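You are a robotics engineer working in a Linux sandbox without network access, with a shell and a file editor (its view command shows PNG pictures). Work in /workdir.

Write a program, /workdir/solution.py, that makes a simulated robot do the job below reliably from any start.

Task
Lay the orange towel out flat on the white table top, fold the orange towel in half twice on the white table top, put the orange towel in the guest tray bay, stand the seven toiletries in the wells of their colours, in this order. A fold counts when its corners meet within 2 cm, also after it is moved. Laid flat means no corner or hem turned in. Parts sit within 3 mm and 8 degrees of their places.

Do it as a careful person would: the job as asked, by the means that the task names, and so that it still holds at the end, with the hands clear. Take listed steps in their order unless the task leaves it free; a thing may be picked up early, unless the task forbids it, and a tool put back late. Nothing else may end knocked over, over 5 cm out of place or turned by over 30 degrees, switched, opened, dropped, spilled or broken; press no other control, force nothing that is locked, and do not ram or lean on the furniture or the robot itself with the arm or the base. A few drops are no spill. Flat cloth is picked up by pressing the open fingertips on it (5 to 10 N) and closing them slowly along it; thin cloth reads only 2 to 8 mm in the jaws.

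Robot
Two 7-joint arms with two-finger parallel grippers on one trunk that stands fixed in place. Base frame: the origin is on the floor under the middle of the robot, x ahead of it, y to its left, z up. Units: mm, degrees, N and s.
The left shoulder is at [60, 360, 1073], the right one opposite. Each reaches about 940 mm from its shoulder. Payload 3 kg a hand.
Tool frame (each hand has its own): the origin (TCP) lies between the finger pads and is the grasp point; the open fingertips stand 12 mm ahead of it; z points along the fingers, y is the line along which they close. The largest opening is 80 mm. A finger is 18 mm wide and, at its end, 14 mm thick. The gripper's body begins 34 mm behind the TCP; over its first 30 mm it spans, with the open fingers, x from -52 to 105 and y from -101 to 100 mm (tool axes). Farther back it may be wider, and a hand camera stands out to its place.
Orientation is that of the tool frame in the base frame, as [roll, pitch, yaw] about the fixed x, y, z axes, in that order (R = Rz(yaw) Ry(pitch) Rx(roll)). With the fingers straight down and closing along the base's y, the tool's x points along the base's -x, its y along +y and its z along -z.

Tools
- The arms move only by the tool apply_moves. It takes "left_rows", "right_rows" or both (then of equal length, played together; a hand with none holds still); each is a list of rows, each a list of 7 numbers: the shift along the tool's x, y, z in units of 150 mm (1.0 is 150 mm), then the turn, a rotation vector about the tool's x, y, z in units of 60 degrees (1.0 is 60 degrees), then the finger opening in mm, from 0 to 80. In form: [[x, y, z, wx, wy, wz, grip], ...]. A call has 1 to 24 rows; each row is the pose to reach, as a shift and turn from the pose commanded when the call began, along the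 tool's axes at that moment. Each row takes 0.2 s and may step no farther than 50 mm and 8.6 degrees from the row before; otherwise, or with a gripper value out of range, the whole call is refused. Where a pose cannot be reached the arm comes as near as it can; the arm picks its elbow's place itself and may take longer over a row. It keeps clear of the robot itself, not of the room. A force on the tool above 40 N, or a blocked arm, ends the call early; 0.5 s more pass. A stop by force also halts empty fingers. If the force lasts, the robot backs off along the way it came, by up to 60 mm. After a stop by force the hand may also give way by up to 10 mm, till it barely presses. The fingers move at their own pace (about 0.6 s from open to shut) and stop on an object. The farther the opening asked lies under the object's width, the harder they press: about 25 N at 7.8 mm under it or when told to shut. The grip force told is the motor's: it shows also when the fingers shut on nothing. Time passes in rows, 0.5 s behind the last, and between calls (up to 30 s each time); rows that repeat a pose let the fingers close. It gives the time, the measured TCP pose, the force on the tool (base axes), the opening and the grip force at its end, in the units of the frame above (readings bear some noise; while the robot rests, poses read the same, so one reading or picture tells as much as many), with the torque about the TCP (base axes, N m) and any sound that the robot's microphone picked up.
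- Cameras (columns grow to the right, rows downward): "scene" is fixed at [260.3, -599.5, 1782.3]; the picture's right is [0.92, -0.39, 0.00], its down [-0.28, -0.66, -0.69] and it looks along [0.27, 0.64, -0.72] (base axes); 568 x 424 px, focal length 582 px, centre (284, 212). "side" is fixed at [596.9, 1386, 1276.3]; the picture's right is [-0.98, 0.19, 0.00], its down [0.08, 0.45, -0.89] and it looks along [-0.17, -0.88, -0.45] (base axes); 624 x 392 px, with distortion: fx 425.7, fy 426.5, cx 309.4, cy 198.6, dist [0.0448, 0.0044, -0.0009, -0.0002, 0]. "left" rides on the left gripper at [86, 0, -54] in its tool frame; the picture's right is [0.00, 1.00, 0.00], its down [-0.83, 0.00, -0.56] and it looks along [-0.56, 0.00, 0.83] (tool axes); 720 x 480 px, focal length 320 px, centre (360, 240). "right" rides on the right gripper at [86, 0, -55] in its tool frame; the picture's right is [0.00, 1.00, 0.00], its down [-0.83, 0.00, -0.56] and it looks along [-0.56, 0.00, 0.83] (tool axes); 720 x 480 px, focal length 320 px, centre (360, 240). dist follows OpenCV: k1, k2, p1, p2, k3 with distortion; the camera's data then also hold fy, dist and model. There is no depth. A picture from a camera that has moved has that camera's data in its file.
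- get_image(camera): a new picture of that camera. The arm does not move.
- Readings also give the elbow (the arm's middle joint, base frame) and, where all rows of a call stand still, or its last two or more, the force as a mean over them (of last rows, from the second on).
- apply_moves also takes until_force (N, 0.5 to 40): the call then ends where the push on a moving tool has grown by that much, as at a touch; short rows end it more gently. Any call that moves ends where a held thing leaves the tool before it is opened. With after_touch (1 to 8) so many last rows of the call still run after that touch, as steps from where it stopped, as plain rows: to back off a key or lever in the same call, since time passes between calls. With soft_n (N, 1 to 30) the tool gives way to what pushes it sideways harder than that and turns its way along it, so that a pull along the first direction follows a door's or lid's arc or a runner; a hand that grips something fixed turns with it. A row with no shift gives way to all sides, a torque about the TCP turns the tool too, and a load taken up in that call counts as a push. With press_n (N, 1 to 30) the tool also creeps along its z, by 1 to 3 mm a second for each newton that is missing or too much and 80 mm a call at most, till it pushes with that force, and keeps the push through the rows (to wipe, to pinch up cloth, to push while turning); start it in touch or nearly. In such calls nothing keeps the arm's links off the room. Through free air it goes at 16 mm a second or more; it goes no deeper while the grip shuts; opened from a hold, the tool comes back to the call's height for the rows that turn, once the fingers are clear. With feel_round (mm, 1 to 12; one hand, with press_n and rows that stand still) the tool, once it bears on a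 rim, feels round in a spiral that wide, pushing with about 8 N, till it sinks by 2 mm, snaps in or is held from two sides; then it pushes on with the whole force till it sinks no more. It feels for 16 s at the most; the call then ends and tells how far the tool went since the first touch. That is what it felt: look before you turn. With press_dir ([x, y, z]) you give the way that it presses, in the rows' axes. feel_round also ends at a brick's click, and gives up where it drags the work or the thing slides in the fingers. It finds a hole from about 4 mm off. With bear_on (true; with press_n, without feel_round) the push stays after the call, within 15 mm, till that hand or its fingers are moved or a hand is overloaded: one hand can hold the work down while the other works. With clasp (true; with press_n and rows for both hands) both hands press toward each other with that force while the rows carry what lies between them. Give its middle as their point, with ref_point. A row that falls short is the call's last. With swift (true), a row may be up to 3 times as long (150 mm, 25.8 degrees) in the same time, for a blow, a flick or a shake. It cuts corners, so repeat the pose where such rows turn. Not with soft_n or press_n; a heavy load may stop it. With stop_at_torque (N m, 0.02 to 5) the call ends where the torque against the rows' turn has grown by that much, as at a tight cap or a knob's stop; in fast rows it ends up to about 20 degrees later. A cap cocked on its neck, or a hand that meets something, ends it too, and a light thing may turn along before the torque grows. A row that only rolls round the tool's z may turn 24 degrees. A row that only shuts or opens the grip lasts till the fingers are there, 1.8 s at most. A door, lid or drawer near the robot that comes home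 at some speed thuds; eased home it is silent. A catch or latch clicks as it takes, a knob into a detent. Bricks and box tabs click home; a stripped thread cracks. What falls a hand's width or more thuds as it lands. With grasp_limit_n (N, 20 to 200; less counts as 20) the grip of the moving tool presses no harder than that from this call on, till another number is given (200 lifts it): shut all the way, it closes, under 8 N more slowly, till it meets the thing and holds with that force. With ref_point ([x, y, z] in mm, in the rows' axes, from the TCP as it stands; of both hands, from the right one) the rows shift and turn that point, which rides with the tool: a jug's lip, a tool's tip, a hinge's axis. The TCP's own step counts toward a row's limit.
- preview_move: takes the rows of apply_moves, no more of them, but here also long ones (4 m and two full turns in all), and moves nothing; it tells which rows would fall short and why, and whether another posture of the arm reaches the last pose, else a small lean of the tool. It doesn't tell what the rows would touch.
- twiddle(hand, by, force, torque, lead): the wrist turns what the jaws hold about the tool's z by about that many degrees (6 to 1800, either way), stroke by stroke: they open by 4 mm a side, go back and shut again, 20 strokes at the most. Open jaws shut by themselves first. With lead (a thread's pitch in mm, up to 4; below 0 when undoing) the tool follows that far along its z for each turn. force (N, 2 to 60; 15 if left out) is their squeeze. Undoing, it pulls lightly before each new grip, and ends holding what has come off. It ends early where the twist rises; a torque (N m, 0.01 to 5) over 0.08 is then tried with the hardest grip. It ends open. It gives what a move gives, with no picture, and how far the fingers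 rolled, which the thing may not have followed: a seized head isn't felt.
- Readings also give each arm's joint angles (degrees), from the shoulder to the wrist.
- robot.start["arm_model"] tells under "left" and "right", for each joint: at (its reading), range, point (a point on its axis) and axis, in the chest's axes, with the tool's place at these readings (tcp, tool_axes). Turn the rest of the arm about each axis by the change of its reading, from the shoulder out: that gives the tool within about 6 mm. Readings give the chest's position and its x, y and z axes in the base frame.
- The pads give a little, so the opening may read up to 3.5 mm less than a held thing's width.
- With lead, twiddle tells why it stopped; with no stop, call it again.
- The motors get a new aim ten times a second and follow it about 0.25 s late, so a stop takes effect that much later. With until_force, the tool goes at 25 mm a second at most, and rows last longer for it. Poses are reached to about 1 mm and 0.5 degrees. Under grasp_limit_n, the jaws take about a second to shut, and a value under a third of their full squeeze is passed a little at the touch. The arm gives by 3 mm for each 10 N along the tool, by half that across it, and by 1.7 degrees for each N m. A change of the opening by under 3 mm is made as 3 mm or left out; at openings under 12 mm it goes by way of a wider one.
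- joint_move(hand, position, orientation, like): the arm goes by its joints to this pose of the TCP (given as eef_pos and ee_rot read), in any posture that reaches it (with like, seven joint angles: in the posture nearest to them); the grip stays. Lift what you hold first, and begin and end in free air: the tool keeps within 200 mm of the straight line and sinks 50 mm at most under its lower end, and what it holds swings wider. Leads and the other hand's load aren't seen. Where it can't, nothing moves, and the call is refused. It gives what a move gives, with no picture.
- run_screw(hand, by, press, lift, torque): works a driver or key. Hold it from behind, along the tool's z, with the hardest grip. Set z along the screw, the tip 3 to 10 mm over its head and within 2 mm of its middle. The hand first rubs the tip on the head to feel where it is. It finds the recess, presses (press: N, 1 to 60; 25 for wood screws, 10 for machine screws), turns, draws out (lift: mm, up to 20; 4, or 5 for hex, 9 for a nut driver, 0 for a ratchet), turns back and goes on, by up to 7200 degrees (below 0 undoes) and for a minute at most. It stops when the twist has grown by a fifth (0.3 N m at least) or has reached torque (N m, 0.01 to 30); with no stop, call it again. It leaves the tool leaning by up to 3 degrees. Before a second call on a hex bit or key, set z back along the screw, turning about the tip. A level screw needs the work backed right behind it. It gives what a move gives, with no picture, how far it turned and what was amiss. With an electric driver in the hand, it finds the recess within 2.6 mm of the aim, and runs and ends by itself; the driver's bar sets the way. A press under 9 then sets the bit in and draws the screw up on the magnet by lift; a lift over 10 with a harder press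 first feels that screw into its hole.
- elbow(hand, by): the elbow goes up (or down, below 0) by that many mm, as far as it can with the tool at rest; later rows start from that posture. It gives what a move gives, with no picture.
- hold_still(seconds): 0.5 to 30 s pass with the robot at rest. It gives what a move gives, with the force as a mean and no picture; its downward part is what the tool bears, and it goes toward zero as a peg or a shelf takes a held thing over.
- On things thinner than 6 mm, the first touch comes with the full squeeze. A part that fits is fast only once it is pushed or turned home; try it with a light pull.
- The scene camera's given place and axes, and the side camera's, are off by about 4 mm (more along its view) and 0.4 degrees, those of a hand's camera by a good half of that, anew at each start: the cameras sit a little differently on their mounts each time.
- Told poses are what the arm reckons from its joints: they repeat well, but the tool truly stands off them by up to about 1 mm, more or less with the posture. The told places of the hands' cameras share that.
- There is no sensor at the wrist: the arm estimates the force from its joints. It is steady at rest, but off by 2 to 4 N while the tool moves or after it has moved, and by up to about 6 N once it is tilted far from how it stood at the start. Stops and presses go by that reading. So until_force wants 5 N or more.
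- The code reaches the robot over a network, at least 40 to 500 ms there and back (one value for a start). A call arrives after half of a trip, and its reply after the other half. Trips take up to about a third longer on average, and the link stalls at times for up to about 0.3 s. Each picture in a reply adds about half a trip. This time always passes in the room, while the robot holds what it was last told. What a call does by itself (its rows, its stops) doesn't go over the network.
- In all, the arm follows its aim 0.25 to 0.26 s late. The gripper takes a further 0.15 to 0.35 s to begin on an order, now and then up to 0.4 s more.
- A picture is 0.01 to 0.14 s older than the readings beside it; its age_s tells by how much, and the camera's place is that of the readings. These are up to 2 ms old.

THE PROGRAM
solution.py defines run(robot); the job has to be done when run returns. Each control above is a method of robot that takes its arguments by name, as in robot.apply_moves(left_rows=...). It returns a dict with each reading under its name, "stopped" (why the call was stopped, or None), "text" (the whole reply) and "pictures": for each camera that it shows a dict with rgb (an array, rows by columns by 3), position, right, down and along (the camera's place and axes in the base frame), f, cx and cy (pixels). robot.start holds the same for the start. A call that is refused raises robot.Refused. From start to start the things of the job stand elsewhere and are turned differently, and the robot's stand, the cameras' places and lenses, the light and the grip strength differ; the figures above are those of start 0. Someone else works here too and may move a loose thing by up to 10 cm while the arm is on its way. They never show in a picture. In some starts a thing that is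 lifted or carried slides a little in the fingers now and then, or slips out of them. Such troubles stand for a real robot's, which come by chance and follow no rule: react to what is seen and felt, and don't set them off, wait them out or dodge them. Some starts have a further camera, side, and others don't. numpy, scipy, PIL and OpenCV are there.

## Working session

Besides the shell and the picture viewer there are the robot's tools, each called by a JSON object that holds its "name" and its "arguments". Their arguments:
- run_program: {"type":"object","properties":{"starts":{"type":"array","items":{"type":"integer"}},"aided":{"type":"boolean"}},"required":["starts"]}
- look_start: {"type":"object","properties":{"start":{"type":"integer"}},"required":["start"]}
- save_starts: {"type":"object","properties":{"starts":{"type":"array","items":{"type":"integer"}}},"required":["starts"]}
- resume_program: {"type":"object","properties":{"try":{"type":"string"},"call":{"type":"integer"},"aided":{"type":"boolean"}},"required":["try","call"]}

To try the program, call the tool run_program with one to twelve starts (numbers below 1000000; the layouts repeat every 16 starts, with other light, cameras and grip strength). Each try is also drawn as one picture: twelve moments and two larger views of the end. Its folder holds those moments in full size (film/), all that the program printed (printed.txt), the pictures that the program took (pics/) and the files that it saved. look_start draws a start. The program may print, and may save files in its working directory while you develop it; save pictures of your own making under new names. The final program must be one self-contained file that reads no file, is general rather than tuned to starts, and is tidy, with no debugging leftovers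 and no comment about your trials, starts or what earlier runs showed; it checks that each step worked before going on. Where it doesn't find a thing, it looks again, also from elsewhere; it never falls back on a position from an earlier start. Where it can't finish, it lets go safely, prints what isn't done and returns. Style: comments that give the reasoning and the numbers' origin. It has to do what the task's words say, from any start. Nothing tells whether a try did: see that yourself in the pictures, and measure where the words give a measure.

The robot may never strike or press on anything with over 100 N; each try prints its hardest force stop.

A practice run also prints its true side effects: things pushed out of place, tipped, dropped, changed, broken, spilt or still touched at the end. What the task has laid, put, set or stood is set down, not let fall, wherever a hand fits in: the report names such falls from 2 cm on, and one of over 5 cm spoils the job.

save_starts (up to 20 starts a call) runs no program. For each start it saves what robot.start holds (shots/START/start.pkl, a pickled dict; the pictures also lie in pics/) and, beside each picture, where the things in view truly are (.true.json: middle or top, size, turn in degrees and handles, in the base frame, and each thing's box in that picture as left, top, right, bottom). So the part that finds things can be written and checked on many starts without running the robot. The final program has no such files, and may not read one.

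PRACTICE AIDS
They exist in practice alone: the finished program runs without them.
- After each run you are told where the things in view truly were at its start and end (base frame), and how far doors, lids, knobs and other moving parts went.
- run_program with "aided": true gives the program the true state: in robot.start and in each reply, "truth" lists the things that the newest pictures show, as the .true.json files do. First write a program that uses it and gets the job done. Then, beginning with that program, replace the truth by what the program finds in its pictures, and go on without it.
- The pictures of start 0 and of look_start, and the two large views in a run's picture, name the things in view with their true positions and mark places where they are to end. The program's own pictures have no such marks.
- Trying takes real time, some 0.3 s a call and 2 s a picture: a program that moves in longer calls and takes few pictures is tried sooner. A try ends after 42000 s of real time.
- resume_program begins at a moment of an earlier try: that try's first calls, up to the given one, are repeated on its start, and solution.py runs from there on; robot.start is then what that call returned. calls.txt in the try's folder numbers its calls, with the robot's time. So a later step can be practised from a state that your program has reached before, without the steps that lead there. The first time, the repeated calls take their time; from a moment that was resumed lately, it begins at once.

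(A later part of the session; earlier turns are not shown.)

```bash
cd /workdir && cat p/b_see.py
```

```text
# ---------------------------------------------------------------- pictures

# Hue range and least saturation of each colour, after balancing on the white table.
COLOURS = {'red': (-12, 8, .5), 'towel': (10, 29, .3), 'bamboo': (30, 50, .25), 'yellow': (41, 62, .66),
           'green': (110, 160, .35), 'pale blue': (185, 225, .13), 'blue': (212, 240, .5),
           'purple': (255, 295, .3), 'pink': (312, 347, .25)}


# The straight edges of a wide open finger's pad, in the tool frame, as fitted to hand camera pictures.
PAD_EDGES = (((6.5, 41.5, 12), (6.5, 51.3, 12)), ((6.5, 51.3, 12), (6.5, 51.3, -4.5)),
             ((6.5, 49.3, -4.5), (-9.8, 49.3, -4.5)), ((-9.8, 49.3, -4.5), (-9.8, 42, -4.5)))
PAD_SPAN = 50.


def in_camera(points):
    """Points of the tool frame along the camera's right, down and view."""
    c, s = heading(CAMERA_TILT)
    return (points - CAMERA) @ np.array([[0, 1, 0], [-c, 0, -s], [-s, 0, c]]).T


def box_corners(box):
    return np.array(list(itertools.product(*box)), float)


def finger_boxes(opening):
    """Tip and shank of both fingers as (x, y, z) ranges in the tool frame."""
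    half = opening / 2
    return [((-width, width), sorted((side * (half + inner), side * (half + outer))), along)
            for side in (-1, 1) for width, inner, outer, along in ((10, 0, 15, (-10, 12)), (12, 4, 27, (-34, -6)))]


class Picture:
    """A hand camera's picture, white-balanced, with the camera's geometry."""

    def __init__(self, shot, opening=80, mount=(0, 0, 0, 0)):
        told = np.array([shot['right'], shot['down'], shot['along']], float)
        self.position = shot['position'] + np.array(mount[:3]) @ told
        self.turn = Rotation.from_euler('z', mount[3] / PAD_SPAN).as_matrix() @ told
        self.focal, self.centre = shot['f'], np.array([shot['cx'], shot['cy']]) - .5
        rgb = shot['rgb'].astype(np.float32)
        # The brighter half of the nearly grey pixels is table top.
        some = rgb[::4, ::4].reshape(-1, 3)
        grey = some[some.min(1) >= min(.75, np.percentile(some.min(1) / (some.max(1) + 1), 90)) * (some.max(1) + 1)]
        self.rgb = rgb / np.median(grey[grey.max(1) >= np.median(grey.max(1))], 0)
        self.hue, self.saturation, self.value = cv2.split(
            cv2.cvtColor(cv2.GaussianBlur(self.rgb, (0, 0), .7), cv2.COLOR_RGB2HSV))
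        # The hand's own fingers hide a part; the margin is for the camera's uncertain mount.
        self.clear, self.blurred = np.ones(rgb.shape[:2], np.float32), {}
        for box in finger_boxes(opening):
            self.cover(self.clear, shot['position'] + in_camera(box_corners(box)) @ told, 5)

    def mount(self):
        """How the camera truly sits: its shift along its own axes, and its roll as a rise over PAD_SPAN.

        The mount is off by some millimetres, more than a well's play. The black pads of the wide open
        fingers are in every picture at a known place, so their outline tells the error.
        """
        share = np.linspace(.2, .8, 6)[:, None]
        edges = [in_camera((a + share * (b - a)) * [1, side, 1]) for side in (-1, 1) for a, b in np.array(PAD_EDGES)]
        light = np.log(self.rgb.mean(2) + .03)

        def score(p, image, width):
            roll = Rotation.from_euler('z', p[3] / PAD_SPAN).as_matrix()
            d = (np.array(edges) - p[:3]) @ roll.T
            uv = self.centre + self.focal * d[..., :2] / d[..., 2:]
            out = (uv[:, -1] - uv[:, 0])[:, None, ::-1] * [1, -1] * np.repeat([-1, 1], len(PAD_EDGES))[:, None, None]
            out *= width / np.linalg.norm(out, axis=-1, keepdims=True)
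            inside, outside = (ndimage.map_coordinates(image, (uv + k * out).T[::-1], order=1) for k in (-1, 1))
            return np.mean(np.tanh((outside - inside) / 1.5))

        coarse, fine = (cv2.GaussianBlur(light, (0, 0), blur) for blur in (2.5, 1.))
        shifts = np.arange(-6, 7, 1.5)
        p = max(itertools.product(shifts, shifts, (-6, -3, 0, 3, 6), [0]), key=lambda q: score(np.array(q), coarse, 3))
        p = climb(lambda q: score(q, coarse, 3), np.array(p), 1.)[0]
        return climb(lambda q: score(q, fine, 1), p, .4)[0]

    def project(self, points):
        d = (np.asarray(points, float) - self.position) @ self.turn.T
        return self.centre + self.focal * d[..., :2] / np.maximum(d[..., 2:], 1e-3)

    def cover(self, image, points, margin):
        """Sets the outline of a convex body, and a margin in pixels round it, to zero."""
        hull = cv2.convexHull(np.clip(self.project(points), -5000, 5000).round().astype(np.int32))
        cv2.fillConvexPoly(image, hull, 0)
        cv2.polylines(image, [hull], True, 0, 2 * margin + 1)

    def slopes(self, blur):
        """The products xx, xy and yy of the colours' slopes along columns and rows, blurred by some pixels."""
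        if blur not in self.blurred:
            smooth = cv2.GaussianBlur(np.sqrt(self.rgb), (0, 0), 1.)
            x, y = (cv2.Sobel(smooth, -1, *order, scale=1 / 8) for order in ((1, 0), (0, 1)))
            products = np.stack([(x * x).sum(2), (x * y).sum(2), (y * y).sum(2)], -1) * self.clear[..., None]
            self.blurred[blur] = cv2.GaussianBlur(products, (0, 0), blur) if blur else products
        return self.blurred[blur]

    def colour(self, name):
        if name == 'white':
            return ((self.saturation < .17) & (self.value > .3)).astype(np.float32)
        low, high, saturation = COLOURS[name]
        inside = ((self.hue - low) % 360 < high - low) & (self.saturation > saturation) & (self.value > .12)
        return inside.astype(np.float32)

    def sample(self, image, points):
        """The image's values at a two-dimensional array of points in space; zero outside the picture."""
        uv = self.project(points).astype(np.float32)
        if len(uv) > 30000:     # OpenCV takes no longer arrays
            return np.concatenate([self.sample(image, part) for part in np.array_split(points, 2)])
        return cv2.remap(image, uv[..., 0], uv[..., 1], cv2.INTER_LINEAR)


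def grid(xs, ys, z):
    x, y = np.meshgrid(xs, ys, indexing='ij')
    return np.stack([x, y, np.full(x.shape, float(z))], -1)


def largest(mask):
    labels, count = ndimage.label(mask)
    return labels == 1 + np.argmax(np.bincount(labels.ravel())[1:]) if count else mask


def ring(radius, count=16):
    return radius * heading(np.arange(count) * 360 / count).T


def raised(xy, z):
    return np.concatenate([xy, np.broadcast_to(z, xy.shape[:-1])[..., None]], -1)


def climb(score, start, step):
    """The nearest maximum of a function of a few lengths."""
    simplex = np.vstack([start, start + step * np.eye(len(start))])
    best = optimize.minimize(lambda p: -score(p), start, method='Nelder-Mead',
                             options=dict(initial_simplex=simplex, xatol=.05, fatol=1e-4))
    return best.x, -best.fun


# ---------------------------------------------------------------- table and tray

def table_edge(pictures, axis, start, sign, across):
    """The first straight, long drop in whiteness met going from `start` along an axis; None if unseen."""
    along = start + sign * np.arange(0, 900., 2)
    points = grid(along, np.arange(*across, 4.), TABLE)
    points = points if axis == 0 else points[..., [1, 0, 2]]
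    drops = []
    for picture in pictures:
        white = picture.sample(picture.rgb.min(2), points)
        seen = picture.sample(picture.clear, points) > .99
        drops.append(np.ma.masked_array(1 - white[3:] / (white[:-3] + .01), ~(seen[3:] & seen[:-3])))
    drops = np.ma.concatenate(drops, axis=1)
    drop = np.where(drops.count(1) > 20, np.ma.median(drops, axis=1).filled(0), 0)
    found = np.nonzero((drop > .15) & (drop == ndimage.maximum_filter1d(drop, 7)))[0]
    return along[found[0]] + 3 * sign if len(found) else None


class Tray:
    """The tray's place. Its u axis runs along the row of wells, and v from the wells to the bay.

    Sizes as measured on the tray: 330 x 290 outside, 26 high, floors 6 thick; the bay is 314 x 210;
    the wells share the bay's length evenly, and each has a 30 x 17 colour patch beside it.
    """
    HALF = np.array([165., 145.])
    RIM, FLOOR = TABLE + 26, TABLE + 6
    BAY, BAY_HALF = np.array([0., 32.]), np.array([157., 105.])
    ROW = (np.arange(7) - 3) * 314 / 7
    WELL, PATCH, PATCH_HALF = -118.6, -86.5, np.array([15., 8.5])

    def __init__(self, centre, angle, order=None):
        self.centre, self.angle, self.order = np.array(centre, float), angle, order

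    def point(self, uv):
        u = heading(self.angle)
        return self.centre + np.asarray(uv, float) @ np.array([u, normal(u)])

    def local(self, xy):
        u = heading(self.angle)
        return (np.asarray(xy, float) - self.centre) @ np.array([u, normal(u)]).T

    def outline(self):
        return self.point(box_corners(zip(-self.HALF, self.HALF)))

    def well(self, name):
        return self.point([self.ROW[self.order.index(name)], self.WELL])

    def seat(self, name):
        return raised(self.well(name), self.FLOOR)

    def patch(self, index, scale=1.):
        """Points that fill the colour patch of a well."""
        inside = grid(np.linspace(-1, 1, 5), np.linspace(-1, 1, 4), 0)[..., :2] * self.PATCH_HALF * scale
        return raised(self.point(inside + [self.ROW[index], self.PATCH]), self.RIM)

    @classmethod
    def find(cls, picture):
        """From a picture that shows most of the tray: its outline, then the side that has the patches."""
        points = grid(np.arange(150, 1100., 2), picture.position[1] + np.arange(-700, 700., 2), cls.RIM)
        labels, count = ndimage.label(ndimage.binary_opening(picture.sample(picture.colour('bamboo'), points) > .5))
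        masks = [picture.colour(name) for name in BOTTLES]
        for label in range(1, count + 1):
            blob = points[labels == label][:, :2].astype(np.float32)
            if len(blob) * 4 < 30000:
                continue
            centre, size, angle = cv2.minAreaRect(blob)
            if np.abs(np.sort(size) - np.sort(2 * cls.HALF)).max() > 45:
                continue
            for quarter, shift in itertools.product(range(4), (0, -8, 8)):
                tray = cls(centre, wrap(angle + 90 * quarter))
                tray.centre = tray.point([0, shift])
                match = np.array([[picture.sample(mask, tray.patch(i, .6)).mean() for mask in masks] for i in range(7)])
                wells, names = optimize.linear_sum_assignment(-match)
                if np.sum(match[wells, names] > .5) >= 6:
                    tray.order = [list(BOTTLES)[i] for i in names]
                    return tray.refined(picture, 14)
        return None

    def refined(self, picture, reach=6, focus=None, ignore=1.):
        """The tray shifted and turned so that the rims of its wells and patches lie on the picture's edges.

        With a focus (a well's name) what lies near that well counts most. The result's `match` is
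        about 0.5 to 0.85 for a true fit, and under 0.3 if the tray isn't there.
        """
        spots, across = [], []
        for u, name in zip(self.ROW, self.order):
            spots.append([u, self.WELL] + ring(BOTTLES[name].radius + 1, 20))
            across.append(ring(1, 20))
            for side in ring(1, 4).round():
                spots.append([u, self.PATCH] + (side + np.linspace(-.7, .7, 5)[:, None] * normal(side)) * self.PATCH_HALF)
                across.append(np.tile(side, (5, 1)))
        spots, across = np.vstack(spots), np.vstack(across)
        pivot = np.array([self.ROW[self.order.index(focus)] if focus else 0, self.WELL])
        weight = np.exp(-(spots[:, 0] - pivot[0]) ** 2 / (2 * 50 ** 2)) if focus else 1
        pixel = norm(picture.position - raised(self.point(pivot), self.RIM)) / picture.focal
        image, clear = np.log(picture.rgb + .05), picture.clear * ignore

        def moved(p):       # p: shift of the pivot along u and v and, but with a focus, of a point 135 along the row across it
            tray = Tray(self.centre, self.angle + np.degrees(sum(p[2:]) / 135), self.order)
            tray.centre += self.point(pivot + p[:2]) - tray.point(pivot)
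            return tray

        def score(p, blurred, width):
            points = raised(moved(p).point(spots + np.array([-width, width])[:, None, None] * across), self.RIM)
            seen = picture.sample(clear, points).min(0) * weight
            contrast = np.linalg.norm(np.diff(picture.sample(blurred, points), axis=0)[0], axis=-1)
            return np.sum(seen * np.tanh(contrast / .6)) / max(seen.sum(), 25 if focus else 80)

        # Blurred, the soft edge of a shadow can pass for a rim, so several rough fits are compared on the sharp picture.
        coarse, fine = (cv2.GaussianBlur(image, (0, 0), blur) for blur in (1.5 / pixel, max(.8, .6 / pixel)))
        shifts = grid(*[np.arange(-reach, reach + 1, 2.)] * 2, 0)[..., :2 if focus else 3]
        rough = np.apply_along_axis(score, 2, shifts, coarse, 2.5)
        peaks = rough == ndimage.maximum_filter(rough, 3)
        starts = [climb(lambda q: score(q, coarse, 2.5), p, 2.)[0] for p in shifts[peaks][np.argsort(-rough[peaks])[:3]]]
        p, match = max((climb(lambda q: score(q, fine, max(1.2 * pixel, .8)), p, .7) for p in starts), key=operator.itemgetter(1))
        tray = moved(p)
        tray.match = match
        return tray


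WELL_DEPTH = Tray.RIM - Tray.FLOOR


# ---------------------------------------------------------------- bottles

UP = np.array([0, 0, 1.])
SCORE = operator.itemgetter(2)     # of a sighting: (foot, axis, score)
FAINT_EDGE = .006       # slope per pixel just above the cameras' grain


class Bottle:
    """A toiletry: a cylinder with a cap, 15 high, on a bevelled shoulder. Sizes as measured in pictures.

    Its place is given by `foot`, the middle of its bottom, and `axis`, the unit vector toward its cap.
    """

    def __init__(self, name, diameter, height, cap):
        self.name, self.radius, self.height, self.cap = name, diameter / 2, height, cap / 2
        self.shoulder = height - (15 if cap < diameter - 4 else 0)

    def body(self, foot, axis=UP):
        """Points all over the surface."""
        levels = [(self.radius, along) for along in np.linspace(0, self.shoulder + 3, 7)]
        levels += [(radius, self.height + 3) for radius in (self.cap, self.cap / 3)]
        points = np.vstack([raised(ring(radius, 12), along) for radius, along in levels])
        return foot + Rotation.align_vectors([axis], [UP])[0].apply(points)

    def surface(self, eye, feet, axes, spots):
        """Points and directions on the bottle for each place, as the eye faces it.

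        Each spot is (radius, height, angle from the side that faces the eye, runs along the axis).
        """
        radius, along, angle, straight = np.array(spots, float).T
        to_eye = eye - feet
        near = to_eye - np.sum(to_eye * axes, -1, keepdims=True) * axes
        distance = np.linalg.norm(near, axis=-1, keepdims=True) + 1e-6
        near /= distance
        # From close by, the silhouette lies a little short of a right angle from the near side.
        angle = np.radians(angle) - straight * np.sign(angle) * np.arcsin(np.minimum(radius / distance, 1))
        near, side, axes = near[:, None], np.cross(axes, near)[:, None], np.broadcast_to(axes, feet.shape)[:, None]
        c, s = np.cos(angle)[..., None], np.sin(angle)[..., None]
        points = feet[:, None] + along[:, None] * axes + radius[:, None] * (c * near + s * side)
        return points, np.where(straight[:, None] > 0, axes, c * side - s * near)

    def edges(self, low, high, lying=False):
        """The spots on the bottle's edges between two heights: bevelled foot, sides, the cap's base, sides and top.

        Seen from the side, as when it lies, the bevels at both ends add to the bottle's length.
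        """
        foot, base, top = np.array([1.5, self.shoulder, self.height]) + lying * np.array([-1, 2, 2.5])
        spots = [(self.radius, foot, angle, 0) for angle in np.linspace(-70, 70, 9)]
        spots += [(self.radius, along, angle, 1) for along in np.linspace(4, base - 6, 7) for angle in (-90, 90)]
        spots += [(self.cap, top, angle, 0) for angle in (range(-75, 90, 25) if lying else range(-165, 180, 30))]
        if self.shoulder < self.height:
            spots += [(self.cap + .5, base, angle, 0) for angle in np.linspace(-60, 60, 5)]
            spots += [(self.cap, top - down, angle, 1) for down in (3, 6, 9, 12)[:2 + 2 * lying] for angle in (-90, 90)]
        elif lying:     # the jar's lid is as wide as its body; only the seam tells the ends apart
            spots += [(self.radius, self.height - 12, angle, 0) for angle in np.linspace(-60, 60, 7)]
        return [spot for spot in spots if low <= spot[1] <= high]

    def match(self, picture, feet, axes, blur, span=(0, 99)):
        """For each place, how well the edges lie along the picture's, up to 1. Without blur: how sharply."""
        points, along = self.surface(picture.position, feet, axes, self.edges(*span, abs(axes[0, 2]) < .5))
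        dx, dy = np.moveaxis(picture.project(points + along) - picture.project(points), -1, 0)
        xx, xy, yy = np.moveaxis(picture.sample(picture.slopes(blur), points), -1, 0)
        across = np.maximum(xx * dy ** 2 - 2 * xy * dx * dy + yy * dx ** 2, 0) / (dx ** 2 + dy ** 2 + 1e-9)
        return np.mean((2 * across - xx - yy) / (xx + yy + FAINT_EDGE ** 2) if blur else across ** .25, axis=1)

    def refined(self, picture, foot, axis, span):
        """The place shifted along the table, and swung if the bottle lies, till it fits best; and a score."""
        lying = abs(axis[2]) < .5

        def place(p):
            swung = unit(axis + np.cross(UP, axis) * p[-1] * lying / self.height)
            return (foot + [p[0], p[1], 0])[None], swung[None]

        p, score = climb(lambda q: self.match(picture, *place(q), 1., span)[0], np.zeros(2 + lying), 1.)
        feet, axes = place(climb(lambda q: self.match(picture, *place(q), 0, span)[0], p, .5)[0])
        return feet[0], axes[0], score

    def find(self, picture, feet, axes=UP, ignore=1., span=(0, 99)):
        """The best of the places at which the cap has the right colour: (foot, axis, score up to 1)."""
        axes = np.broadcast_to(axes, feet.shape)
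        mask = picture.colour(self.name) * picture.clear * ignore
        keep = picture.sample(mask, (feet + (self.height - 5) * axes)[:, None])[:, 0] > .5
        if keep.any():
            cap = [(self.cap * .8, self.height - down, angle, 0) for down in (1, 6, 12) for angle in (-50, 0, 50)]
            keep[keep] = picture.sample(mask, self.surface(picture.position, feet[keep], axes[keep], cap)[0]).mean(1) > .7
        if not keep.any():
            return feet[0], axes[0], 0.
        feet, axes = feet[keep], axes[keep]
        rough = self.match(picture, feet, axes, 2., span)
        some = np.argsort(rough)[-300:]
        best = some[np.argmax(rough[some] + 2 * self.match(picture, feet[some], axes[some], .7, span))]
        return self.refined(picture, feet[best], axes[best], span)

    def find_lying(self, picture, places, ignore):
        """As find, for the bottle lying with its cap over one of the places, where the picture has an edge nearby."""
        caps = places + self.radius * UP
        energy = picture.slopes(4.)[..., ::2].sum(2)
        edgy = picture.colour(self.name) * picture.clear * ignore * (energy > 2.5 * np.median(energy))
        caps = caps[picture.sample(edgy, caps[:, None])[:, 0] > .5]
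        caps = caps[::1 + len(caps) // 3000]
        if not len(caps):
            return places[0], UP, 0.
        axes = np.tile(raised(ring(1, 36), 0), (len(caps), 1))
        foot, axis, _ = self.find(picture, np.repeat(caps, 36, axis=0) - (self.height - 5) * axes, axes, ignore)
        return self.fit_lying(picture, foot, axis)

    def fit_lying(self, picture, foot, axis, ways=(1, -1)):
        """The long sides of a lying bottle fit well also when shifted or reversed, so its ends are searched for."""
        along, across, turn = box_corners((np.arange(-24, 25, 1.5), np.arange(-9, 10, 1.5), np.arange(-12, 13, 4))).T
        middles = foot + np.outer(along + self.height / 2, axis) + np.outer(across, np.cross(UP, axis))
        axes = raised(heading(bearing(axis) + turn).T, 0)
        return max((self.find(picture, middles - way * self.height / 2 * axes, way * axes) for way in ways), key=SCORE)

    def held_foot(self, picture, expected):
        """Where the foot of the held bottle is, if it is at the expected height; and a score.

        The rims of the label and of the well run alongside the foot's edge, which is the outermost
        one that has no wood on its inner side.
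        """
        near = raised(unit((picture.position - expected)[:2]), 0)
        feet = expected + np.outer(np.arange(8, -8, -.5), near)
        wood = (np.abs(picture.hue - 33) < 20) & (picture.saturation > .2) & (picture.colour(self.name) < .5)
        inner = self.surface(picture.position, feet, UP, [(self.radius - 2, 1.5, a, 0) for a in range(-30, 31, 10)])[0]
        score = self.match(picture, feet, UP[None], .7, (0, 2)) * (1 - picture.sample(wood.astype(np.float32), inner).mean(1))
        foot = feet[np.argmax((score > .8 * score.max()) & (score == ndimage.maximum_filter1d(score, 5)))]
        foot, _, score = self.refined(picture, foot, UP, (0, 20))
        return foot, score


BOTTLES = {bottle.name: bottle for bottle in (
    Bottle('red', 34, 47, 33), Bottle('blue', 32, 71, 25), Bottle('pink', 32, 71, 25), Bottle('white', 28, 75.5, 20.5),
    Bottle('yellow', 28, 81, 21), Bottle('green', 28, 81, 21), Bottle('purple', 25, 86, 18))}
```

```bash
cd /workdir && cat p/f_towel.py
```

```text
# ---------------------------------------------------------------- laying out and folding the towel

TIP = 12.           # the fingertips stand this far ahead of the TCP
LEAST_GAP = 2.3     # one layer reads about 4 between the fingers; under this they hold nothing
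FOUR_LAYERS = 10.6  # four layers read 11 to 13, three read 8 to 10


def directions(corners):
    """Unit vectors along the towel, to the left, and across it, away from the robot."""
    along = unit(corners[2] + corners[3] - corners[0] - corners[1])
    return along, -normal(along)


class Folder:
    """Lays the towel out, folds it and puts it in the bay.

    The heap is opened step by step. Dragged by one corner, the towel becomes a kite, which shows the
    opposite corner or a long hem. Hung from its diagonal and laid down, it always has a long hem on
    top. Hung from a long hem and laid down, it is flat, or will be after a second pass.
    """

    def __init__(self, room, stocker):
        self.room, self.arms, self.stocker = room, room.arms, stocker
        self.centre = np.array([room.near + 210, room.tray.outline()[:, 1].max() + 310])     # where to look for it
        self.used = []          # places where a pinch failed, or where the fingers last let go

    # ---- looking

    def look(self, hand='left', height=430, layers=1):
        """The outline of the whole towel from straight above; the slight pitch keeps the fingers out of the way."""
        room, outline = self.room, None
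        for shift in ((0, 0), (0, 0), (0, 0), (0, -250), (150, 250), (0, -600)):
            spot = self.centre + (0 if outline else np.array(shift))
            hand = hand if spot[1] > -120 else 'right'
            with contextlib.suppress(Trouble):
                outline = Outline(self.arms.look(hand, spot, height, 8), room, TABLE + LAYER * layers)
                self.centre, height = outline.centre, min(height + 50, 520)
                if outline.whole and norm(outline.centre - spot) < 110:
                    break
        if outline is None:
            raise Trouble('the towel was not found')
        # A heap is up to 85 high, and its height goes with how little of the table it covers.
        room.cloth = raised(outline.points[::401], TABLE + np.clip(24 / (outline.area * layers), 20, 85))
        show(outline)
        return outline

    def find_corners(self, picture, expected, layers=1):
        """Where these corners are in a close picture; None if one of them is missing."""
        outline = Outline(picture, self.room, TABLE + LAYER * layers)
        show(outline, expected)
        points = [corner.point for corner in outline.corners if abs(corner.angle - 90) < 30]
        found = np.array([min(points, key=lambda point: norm(point - place), default=place + 99) for place in expected])
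        log('   corner', expected, found - expected)
        return found if np.linalg.norm(found - expected, axis=1).max() < 32 else None

    def confirm(self, picture, expected, layers=1):
        found = self.find_corners(picture, expected, layers)
        if found is None:
            raise Trouble('the towel is not where it was')
        return found

    def find_end(self, picture, end, inward, layers):
        """The two corners of an end of the folded towel, from a close picture.

        The layers seldom end exactly together, so lines are fitted to the outermost of them.
        """
        outline = Outline(picture, self.room, TABLE + LAYER * layers)
        frame = np.array([unit(end[1] - end[0]), inward])
        u, v = np.linalg.solve(frame.T, (outline.contour - end.mean(0)).T)
        hem = (np.abs(u) < 50) & (np.abs(v) < 35)
        if hem.sum() > 90:
            line = np.polyfit(u[hem], v[hem], 1)
            sides = u[np.abs(v - line[1] - 24) < 16]
            if abs(np.ptp(sides) - WIDTH / 2) < 25:
                found = end.mean(0) + [[u, np.polyval(line, u)] for u in (sides.min(), sides.max())] @ frame
                show(outline, found); log('   end', found.round().tolist(), (found - end).round().tolist())
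                return found
        raise Trouble('the towel is not where it was')

    @staticmethod
    def rectangle(outline, width, length, slack, skew):
        """The outline's corners, anticlockwise from the near right one, if it is a rectangle of this size."""
        points = np.array([corner.point for corner in outline.corners if abs(corner.angle - 90) < skew and corner.bend < skew / 4])
        if len(points) != 4:
            return None
        points = np.roll(points, -np.argmin(points.sum(1)), axis=0)
        sides = np.linalg.norm(np.roll(points, -1, axis=0) - points, axis=1)
        log('   sides', sides, 'area', outline.area)
        spare = outline.area * WIDTH * LENGTH - width * length
        return points if np.abs(sides - [width, length] * 2).max() < slack and abs(spare) < slack * length else None

    # ---- the place of work

    def clear_site(self):
        """Chooses where to lay the towel out: within both arms' reach, and with the fewest bottles to move aside."""
        room = self.room

        def in_the_way(site):
            return [name for name, (foot, _) in room.loose.items() if room.crowds(foot[:2], site)]

        def cost(site):
            far_right = stretch('right', pitched([*site + [WIDTH - 12, 22], TABLE + 15], 90, 0, 0))
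            near_left = stretch('left', pitched([*site + [12, LENGTH - 22], TABLE + 15], -90, 0, 0))
            return (max(far_right - 695, 0) + 8 * max(262 - near_left, 0) + 30 * len(in_the_way(site))
                    + norm(site - [room.near + 65, room.left - 85 - LENGTH]) / 20)

        room.site = min(grid(room.near + np.arange(35, 200, 10), np.arange(
            room.tray.outline()[:, 1].max() + 35, room.left - 35 - LENGTH, 10), 0)[..., :2].reshape(-1, 2), key=cost)
        log('site', room.site, in_the_way(room.site))
        for _ in range(6):
            if not in_the_way(room.site):
                return
            try:
                self.stocker.shift(in_the_way(room.site))
            except Trouble as trouble:
                log('TROUBLE', trouble)
                self.stocker.recover()
                room.scan()

    # ---- pinching

    def pinch_pose(self, hand, corner, hem, inward, turns=(0,)):
        """(cost, pose) for a pinch across the hem that runs from a corner, or turned by one of `turns`.

        One finger lands on the cloth and the other just outside it, where it pushes the hem up. This is
        surer than a pinch on the cloth alone, over which the fingers may slide.
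        """
        room, best, opening = self.room, (np.inf, None), 50
        across = normal(hem) * np.sign(normal(hem) @ inward)
        point, obstacles = corner + 22 * hem + (opening / 2 - 13) * across, room.obstacles(cloth=False)
        if point[0] < room.near + 18 or point[1] > room.left - 18:
            return best
        for turn, pitch in itertools.product(turns, (0, -10, 8, -20, -30, -40)):
            cost = abs(wrap(2 * turn)) / 16 + abs(turn) / 60 + abs(pitch) / 8
            yaw = wrap(bearing(hem) + turn * np.sign(normal(hem) @ inward), middle_yaw(hand, point))
            if cost >= best[0] or abs(yaw - middle_yaw(hand, point)) > 145:
                continue
            pose = pitched([*point, room.floor(point) + .5 + LAYER], yaw, pitch, opening)
            pose[:3] -= TIP * axes(pose)[:, 2] - 9 * abs(np.sin(np.radians(pitch))) * UP    # 9: half a finger's width
            if all(in_reach(hand, lifted(pose, by)) for by in (0, 25)):
                space = room.clearance(pose, obstacles)
                if space > 5:
                    best = min(best, (cost + max(20 - space, 0) / 4, pose), key=CHEAPEST)
        return best

    def corner_pinch(self, hand, corner, turns):
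        return min((self.pinch_pose(hand, corner.point, hem, corner.inward, turns) for hem in corner.sides), key=CHEAPEST)

    def hover(self, poses):
        """Brings the hands over these poses, at travel height."""
        arms, ways = self.arms, {}
        for hand, pose in poses.items():
            arms.unwind(hand)
            over = lifted(pose, TRAVEL - pose[2])
            over[4:6] = over[4:6] if in_reach(hand, over) else least_lean(hand, over)
            ways[hand] = arms.withdrawn(hand) + [over, over]
        arms.move(ways)
        for hand in poses:
            arms.sync(hand)

    def pinch(self, poses):
        """Presses the fingertips on the cloth and closes them slowly along it, one hand after the other."""
        arms = self.arms
        self.used += [pose[:2] for pose in poses.values()]
        arms.move({hand: [lifted(pose, by) for by in (70, 35, 20, 14)] for hand, pose in poses.items()})
        for hand, pose in poses.items():
            closing = [dict(grip=grip) for grip in (*np.linspace(pose[6], 13, 5)[1:], 0, 0)]
            # The way ends 1 over the bare table, on which pressed fingers would judder.
            if arms.go(hand, lifted(pose, -2.5), step=4, until_force=6) or arms.measured(hand)[2] > pose[2] - 1.4:
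                arms.go(hand, {}, {}, {}, press_n=7)
                arms.go(hand, *closing, press_n=7)
            else:       # astride a narrow tip
                arms.go(hand, *closing)
            if arms.gap(hand) < LEAST_GAP:
                raise Trouble('the fingers missed the towel')

    def check_hold(self, *hands, layers=1):
        if any(self.arms.gap(hand) < LEAST_GAP * layers for hand in hands):
            raise Trouble('the towel slipped from the fingers')

    def let_go(self, *hands, opening=25):
        """Opens a little, so that the fingers don't push the cloth about, and draws them out upward."""
        poses = {hand: self.arms.pose[hand] for hand in hands}
        self.used = [pose[:2] for pose in poses.values()]
        self.arms.move({hand: [lifted(pose, by, opening) for by in (0, 25, 85)] for hand, pose in poses.items()})

    def worn(self, point):
        return any(norm(point - place) < 60 for place in self.used)

    def recover(self):
        """Lets the towel down onto the table if it is still held."""
        arms, used = self.arms, self.used
        holding = [hand for hand in HANDS if arms.pose[hand][6] < 10]
        if holding:
            with contextlib.suppress(Trouble):
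                arms.move({hand: [dict(xy=np.minimum(arms.pose[hand][:2], [np.inf, self.room.left - 70]),
                                       z=min(arms.pose[hand][2], TABLE + 45))] for hand in holding}, 30)
            self.let_go(*holding)
            self.used += used

    # ---- laying out

    def lay(self, span, way):
        """Hangs the towel between both hands and lays it down, away from the robot (way 1) or toward it (-1).

        The free edge touches down at the site's side, and the hands then sink as fast as they advance.
        """
        site = self.room.site
        start, middle = site[0] + WIDTH * (way < 0), min(site[1] + LENGTH / 2, self.room.left - span / 2 - 65)

        def sweep(marks, step):
            self.arms.move({hand: [dict(xy=(start + way * x, middle + SIDE[hand] * span / 2), z=TABLE + z, yaw=-90 * SIDE[hand])
                                   for x, z in marks] for hand in HANDS}, step)

        self.arms.move({hand: [dict(z=TABLE + 60)] for hand in HANDS})
        sweep([(120, 190), (-10, 320), (-40, 305)], 45)
        sweep([(-35, 282), (10, 255), (245, 50), (270, 35)], 30)
        self.let_go(*HANDS)
        self.centre = site + [WIDTH / 2, LENGTH / 2]

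    def spread(self, outline):
        """Lays the towel out from a long hem, if one can be seen and taken at both ends."""
        best = np.inf, None, None
        for left, right in itertools.permutations(outline.corners, 2):
            length, along = norm(left.point - right.point), unit(left.point - right.point)
            if not 425 < length < 515 or along[1] < .3:
                continue
            edge, inward, poses = outline.edge(right.point, left.point), left.inward + right.inward, {}
            cost = 40 * (1 - edge) + abs(length - LENGTH) / 8
            for hand, corner in zip(HANDS, (left, right)):
                effort, poses[hand] = self.pinch_pose(hand, corner.point, -SIDE[hand] * along, inward, (0, -10, 15, 30, 45, 65, 90))
                cost += effort + corner.bend + abs(corner.angle - 90) / 10 + 5 * self.worn(corner.point)
            log('   pair', left.point, right.point, 'edge', edge, 'cost', cost)
            if edge > .8 and cost < best[0]:
                best = cost, poses, np.sign(normal(along) @ inward)     # laid the way it lay, the hem falls flat
        _, poses, way = best
        if poses:
            self.hover(poses)
            self.pinch(poses)
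            self.lay(min(LENGTH - 47, norm((poses['left'] - poses['right'])[:2]) + 25), way)
        return bool(poses)

    def drag_out(self, outline):
        """Lifts the towel by the corner that stands out most, and drags it along the table into a kite."""
        arms, room = self.arms, self.room
        options = [(np.inf, None)]
        for corner in outline.corners:
            effort, pose = self.corner_pinch('left', corner, (0, 20, 45, 180))
            options.append((4 * effort + 2 * corner.bend + 40 * self.worn(corner.point) - norm(corner.point - outline.centre), pose))
        pose = min(options, key=CHEAPEST)[1]
        if pose is None:
            raise Trouble('no corner of the towel can be taken')
        self.hover({'left': pose})
        self.pinch({'left': pose})
        # The diagonal is 560 long, so at 560 over the table the tip just hangs clear.
        foot = np.array([room.site[0] + 130, max(room.site[1] - 70, room.tray.outline()[:, 1].max() + 75)])
        head = np.array([room.site[0] + 190, min(foot[1] + 560, room.left - 15)])
        along = unit(head - foot)
        arms.go('left', dict(z=TABLE + 150), dict(xy=foot + 170 * along, z=TABLE + 560, yaw=-90), *[dict(xy=foot)] * 5)
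        arms.go('left', dict(xy=foot + 90 * along, z=TABLE + 500), dict(xy=head - 30 * along, z=TABLE + 50), dict(xy=head, z=TABLE + 38))
        self.check_hold('left')
        self.centre = (foot + head) / 2
        return Outline(arms.look('right', foot + 190 * along, 420, 8), room)

    def open_kite(self, kite):
        """The right hand takes the far end of a long hem or of the diagonal, and both lay the towel down again."""
        head, options = self.arms.pose['left'][:2], [(np.inf, None)]
        show(kite)
        for corner in kite.corners:
            length, along = norm(head - corner.point), unit(head - corner.point)
            if length < 410:
                continue
            is_hem = length < 485 and max(side @ along for side in corner.sides) > .95 and kite.edge(corner.point, head) > .8
            if is_hem:
                cost, pose = self.pinch_pose('right', corner.point, along, corner.inward, (0, -10, 15, 30, 45, 65, 90))
                span, way = LENGTH - 47, np.sign(normal(along) @ corner.inward)
            else:
                cost, pose = self.corner_pinch('right', corner, (0, 20, 45))
                cost, span, way = cost + 6 + max(520 - length, 0) / 8, 490, -1
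            cost += corner.bend + abs(corner.angle - 90) / 5
            log('   kite', corner.point, length, is_hem, cost)
            options.append((cost, pose, min(span, length + 5), way))
        _, pose, *how = min(options, key=CHEAPEST)
        if pose is None:
            raise Trouble('the kite shows no second corner')
        self.hover({'right': pose})
        self.pinch({'right': pose})
        self.lay(*how)

    def shake_out(self, outline):
        """Undoes folds: takes the top layer alone, lets the rest fall away from it, and lays it all on the site."""
        arms, site = self.arms, self.room.site
        hand = 'left' if outline.centre[1] > site[1] + 60 else 'right'
        depth = ndimage.distance_transform_edt(outline.mask)[outline.mask]
        spots = outline.points[depth > min(42, depth.max() - 5)][::97]
        # A folded towel has its own corners at its far side, toward the site's right edge.
        for spot in sorted(spots, key=lambda spot: .3 * abs(spot[1] - site[1]) - spot[0] + 100 * self.worn(spot)):
            pose = min((self.pinch_pose(hand, spot - 22 * hem - 12 * normal(hem), hem, normal(hem), (0, 180))
                        for hem in np.eye(2)), key=CHEAPEST)[1]
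            if pose is not None:
                break
        else:
            raise Trouble('the towel cannot be reached')
        self.hover({hand: pose})
        self.pinch({hand: pose})
        start, self.centre = site + [70, 60], site + [140, 170]
        arms.go(hand, dict(z=TABLE + 250), dict(xy=(start[0], pose[1]), z=TABLE + 600, yaw=0), *[dict(xy=start)] * 4)
        self.check_hold(hand)
        arms.go(hand, dict(xy=site + [210, 280], z=TABLE + 50))
        self.let_go(hand)

    def lay_flat(self, folded):
        """Returns the flat towel's corners."""
        widest, vain = (1, 2) if folded else (0, 0)       # the most it has covered, and the passes since
        for attempt in range(14):
            try:
                outline = self.look()
                corners = self.rectangle(outline, WIDTH, LENGTH, 12, 13 + attempt / 2)
                if corners is not None and self.near_pinches(corners):
                    log('FLAT', SPY[0].truth.get('orange towel', {}).get('lies_open'))
                    return corners
                widest, vain = (outline.area, 0) if outline.area > widest + .03 else (widest, vain + 1)
                if vain > 2 and outline.area < .7:
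                    self.shake_out(outline)
                    widest = 0
                elif not self.spread(outline):
                    self.open_kite(self.drag_out(outline))
            except Trouble as trouble:
                log('TROUBLE', trouble)
                self.recover()
        raise Trouble('the towel could not be laid flat')

    # ---- folding

    def near_pinches(self, corners):
        """The poses in which the hands take the flat towel's near corners, if it lies well for folding."""
        along, across = directions(corners)
        poses = {hand: self.pinch_pose(hand, corner, -SIDE[hand] * along, across)[1] for hand, corner in zip(HANDS, corners[[3, 0]])}
        if abs(along[0]) < .2 and all(pose is not None for pose in poses.values()):
            return poses
        return None

    def fold_lengthwise(self, corners):
        """Both hands take the near corners over to the far ones. Returns the strip's corners."""
        arms, poses = self.arms, self.near_pinches(corners)
        along, across = directions(corners)
        self.hover(poses)
        for hand, corner in zip(HANDS, corners[[3, 0]]):
            poses[hand][:2] += self.confirm(arms.picture(hand), [corner])[0] - corner
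        self.pinch(poses)
        goals = corners[[2, 1]] - 19 * across       # the pinches draw the towel toward them by this much

        def sweep(marks, step):
            line = unit(goals[0] - goals[1])
            arms.move({hand: [dict(xy=goals.mean(0) + short * normal(line) + (SPAN / 2 * SIDE[hand] - P['shear']) * line, z=TABLE + z,
                                   yaw=poses[hand][3]) for short, z in marks] for hand in HANDS}, step)
            self.check_hold(*HANDS)

        # The arc stays within the half width, so that the lying half is not pulled along.
        sweep([(270, 45), (200, 110), (140, 130), (140, 130)], 30)
        goals = np.array([self.confirm(arms.picture(hand), [goal])[0] for hand, goal in zip(HANDS, goals)])
        goals[1] += P['right'] * across
        sweep([(90, 95), (44, 50), (34, 38)], 25)       # the hem falls forward by 34 when it is let go
        self.let_go(*HANDS)
        self.centre = goals.mean(0) - WIDTH / 4 * across
        return self.folded(self.look(height=380, layers=4), WIDTH / 2, LENGTH)

    @staticmethod
    def folded(outline, width, length):
        """The corners of the box round the folded towel, anticlockwise from the near right one."""
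        points = cv2.boxPoints(cv2.minAreaRect(outline.contour.astype(np.float32))).astype(float)
        points = points[np.argsort(wrap(bearing((points - points.mean(0)).T)))]
        sides = np.linalg.norm(points[1:3] - points[:2], axis=1)
        fill = outline.area * WIDTH * LENGTH / sides.prod()
        log('   sides', sides, 'fill', fill)
        if np.abs(sides - [width + 8, length + 4]).max() > 22 or fill < .85:
            raise Trouble('a fold went wrong')
        return points

    @staticmethod
    def astride(tip, inward, yaw, opening, step):
        """The pose that has one fingertip at `tip`, on the cloth, and the other one beside it and lower by `step`."""
        lean = np.degrees(np.arcsin(step / (max(opening, 36) + 14)))       # a fingertip is 14 thick
        c, s = heading(lean)
        return np.array([*(tip[:2] - (TIP * s + opening / 2 * c) * inward), tip[2] + TIP * c - opening / 2 * s, yaw,
                         *(lean * inward), opening])

    def scoop(self, hand, end, inward, offset, bite, layers):
        """Takes all the layers at an end of the folded towel, `offset` from its far corner, `bite` deep.

        The inner finger holds the cloth down and stays where it is, so that the layers are not rubbed apart.
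        The outer one slides along the table and pushes the hems up.
        """
        arms, step, opening = self.arms, P['step%d' % layers], bite + 16

        def pose(opening):
            tip = raised(end[1] + offset * unit(end[0] - end[1]) + bite * inward, TABLE + step - P['push%d' % layers])
            return self.astride(tip, inward, wrap(2 * bearing(normal(inward))) / 2, opening, step)

        self.hover({hand: pose(opening)})
        end = self.find_end(arms.picture(hand), end, inward, layers + 1)
        arms.go(hand, *[lifted(pose(opening), by + P['push%d' % layers]) for by in (73, 38, 18, 10, 6, 4)])     # ever more slowly
        shut = lifted(pose(5 * layers), 0, 0)
        for _ in range(3):      # the finger may catch on the table; the hand then backs off a little and can go on
            with contextlib.suppress(Trouble):
                gap = min(arms.gap(hand), opening)
                arms.go(hand, *[lifted(pose(gap), by) for by in np.linspace(P['push%d' % layers] + 2, 0, 4)], *map(pose, np.arange(gap - 4, 5 * layers, -4)))
                break
        arms.go(hand, shut, shut, shut)
        self.check_hold(hand, layers=layers)

    def set_down(self, hand, tip, inward, opening, step):
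        """The reverse of scooping: one finger stays on the cloth while the other one lets the hems down."""
        arms, yaw = self.arms, self.arms.pose[hand][3]
        arms.go(hand, lifted(self.astride(tip, inward, yaw, arms.gap(hand), step), 0, 0), step=20)
        arms.go(hand, *[self.astride(tip, inward, yaw, grip, step) for grip in np.linspace(arms.gap(hand) + 8, opening, 6)])
        self.let_go(hand, opening=opening)

    def fold_across(self, corners):
        """The left hand takes the strip's left end over to its right end. Returns the packet's corners."""
        arms, (along, across) = self.arms, directions(corners)
        offset, bite = P['off2'], P['bite2']
        self.scoop('left', corners[[3, 2]], -along, offset, bite, 2)
        start = arms.pose['left'][:2]
        arms.go('left', dict(xy=start - 15 * along, z=TABLE + 50), dict(xy=start - 105 * along, z=TABLE + 145), step=30)
        end = self.find_end(arms.look('right', corners[:2].mean(0), 250), corners[:2], along, 3)
        arms.go('right', dict(xy=end[0] - 320 * along, z=TABLE + 250))
        # The towel's own corners are all on the far side, so that is where the ends have to meet.
        goal = end[1] - (offset - P['wide']) * across + (bite + P['short']) * along
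        arms.go('left', *[dict(xy=goal + short * along, z=TABLE + z) for short, z in ((185, 175), (75, 115), (8, 50))], step=30)
        self.check_hold('left', layers=2)
        self.set_down('left', raised(goal, TABLE + P['z2']), along, bite + 16, 3)
        self.centre = end.mean(0) + LENGTH / 4 * along
        return self.folded(self.look('right', 300, 6), WIDTH / 2, LENGTH / 2)

    # ---- the bay

    def carry(self, corners):
        """Takes the packet by its open end, which keeps its corners together, and lays it in the bay."""
        arms, room, inward = self.arms, self.room, directions(corners)[0]
        offset, bite = P['off4'], P['bite4']
        room.find_tray()
        self.scoop('right', corners[:2], inward, offset, bite, 4)
        here = arms.pose['right'][:2]
        arms.go('right', dict(xy=here + 10 * inward, z=TABLE + 60, lean=15 * inward),
                dict(xy=here + 50 * inward, z=TABLE + 140, lean=10 * inward), dict(xy=here + 90 * inward, z=TABLE + 260), step=30)
        out = heading(room.tray.angle) * np.sign(heading(room.tray.angle)[0])
        bay = room.tray.point(Tray.BAY) + (WIDTH / 4 - offset - 5) * normal(out)
        # The way leads along the table's near side, where no bottles stand.
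        arms.go('right', dict(xy=(bay[0] - 100, here[1]), z=TABLE + 270, yaw=bearing(out) + 90), dict(xy=bay - 100 * out), step=30)
        arms.go('right', *[dict(xy=bay + x * out, z=TABLE + z) for x, z in ((-140, 225), (-100, 185), (20, 95), (42, 75))], step=20)
        whole = arms.gap('right') > FOUR_LAYERS
        # The corners hang some 25 under the fingers; touching the floor before the hems have unrolled would curl them.
        self.set_down('right', raised(bay + P['end4'] * out, Tray.FLOOR + P['z4']), -out, bite + 8, 0)
        self.centre = bay
        if not whole:
            raise Trouble('a layer slipped from the fingers')
        outline = self.look('right', 300, 7)
        self.folded(outline, LENGTH / 2, WIDTH / 2)
        log('   over rim', (np.abs(room.tray.local(outline.contour) - Tray.BAY) - Tray.BAY_HALF).max(0))
        if np.max(np.abs(room.tray.local(outline.contour) - Tray.BAY) - Tray.BAY_HALF) > 8:
            raise Trouble('the towel lies on the rim of the bay')

    def run(self):
        """A fold can't be mended, so after any mishap the towel is laid out anew."""
        for attempt in range(5):
            try:
                self.look()
                self.clear_site()
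                self.carry(self.fold_across(self.fold_lengthwise(self.lay_flat(folded=attempt > 0))))
                self.room.site, self.room.bay_top = None, Tray.FLOOR + 6 * LAYER
                return
            except Trouble as trouble:
                print(f'Starting over, since {trouble}.'); log('TROUBLE', trouble)
                self.recover()
        raise Trouble('the towel is not lying folded in the bay')


# ---------------------------------------------------------------- the job

def run(robot):
    room = Room(Arms(robot))
    stocker = Stocker(room)
    try:
        room.survey()
        for worker in (Folder(room, stocker), stocker):
            try:
                worker.run()
            except Trouble as trouble:
                print(f'Not done: {trouble}.')
                with contextlib.suppress(Trouble):
                    worker.recover()
    except Trouble as trouble:
        print(f'Nothing is done: {trouble}.')
    for hand in HANDS:
        with contextlib.suppress(Trouble):
            room.arms.park(hand)


SPAN = 422
P = dict(push2=3, push4=3.5, step2=5.5, step4=12.5, off2=55, bite2=42, short=-2, wide=2, right=6, z2=22, shear=5, off4=55, bite4=54, z4=58, end4=56)
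```

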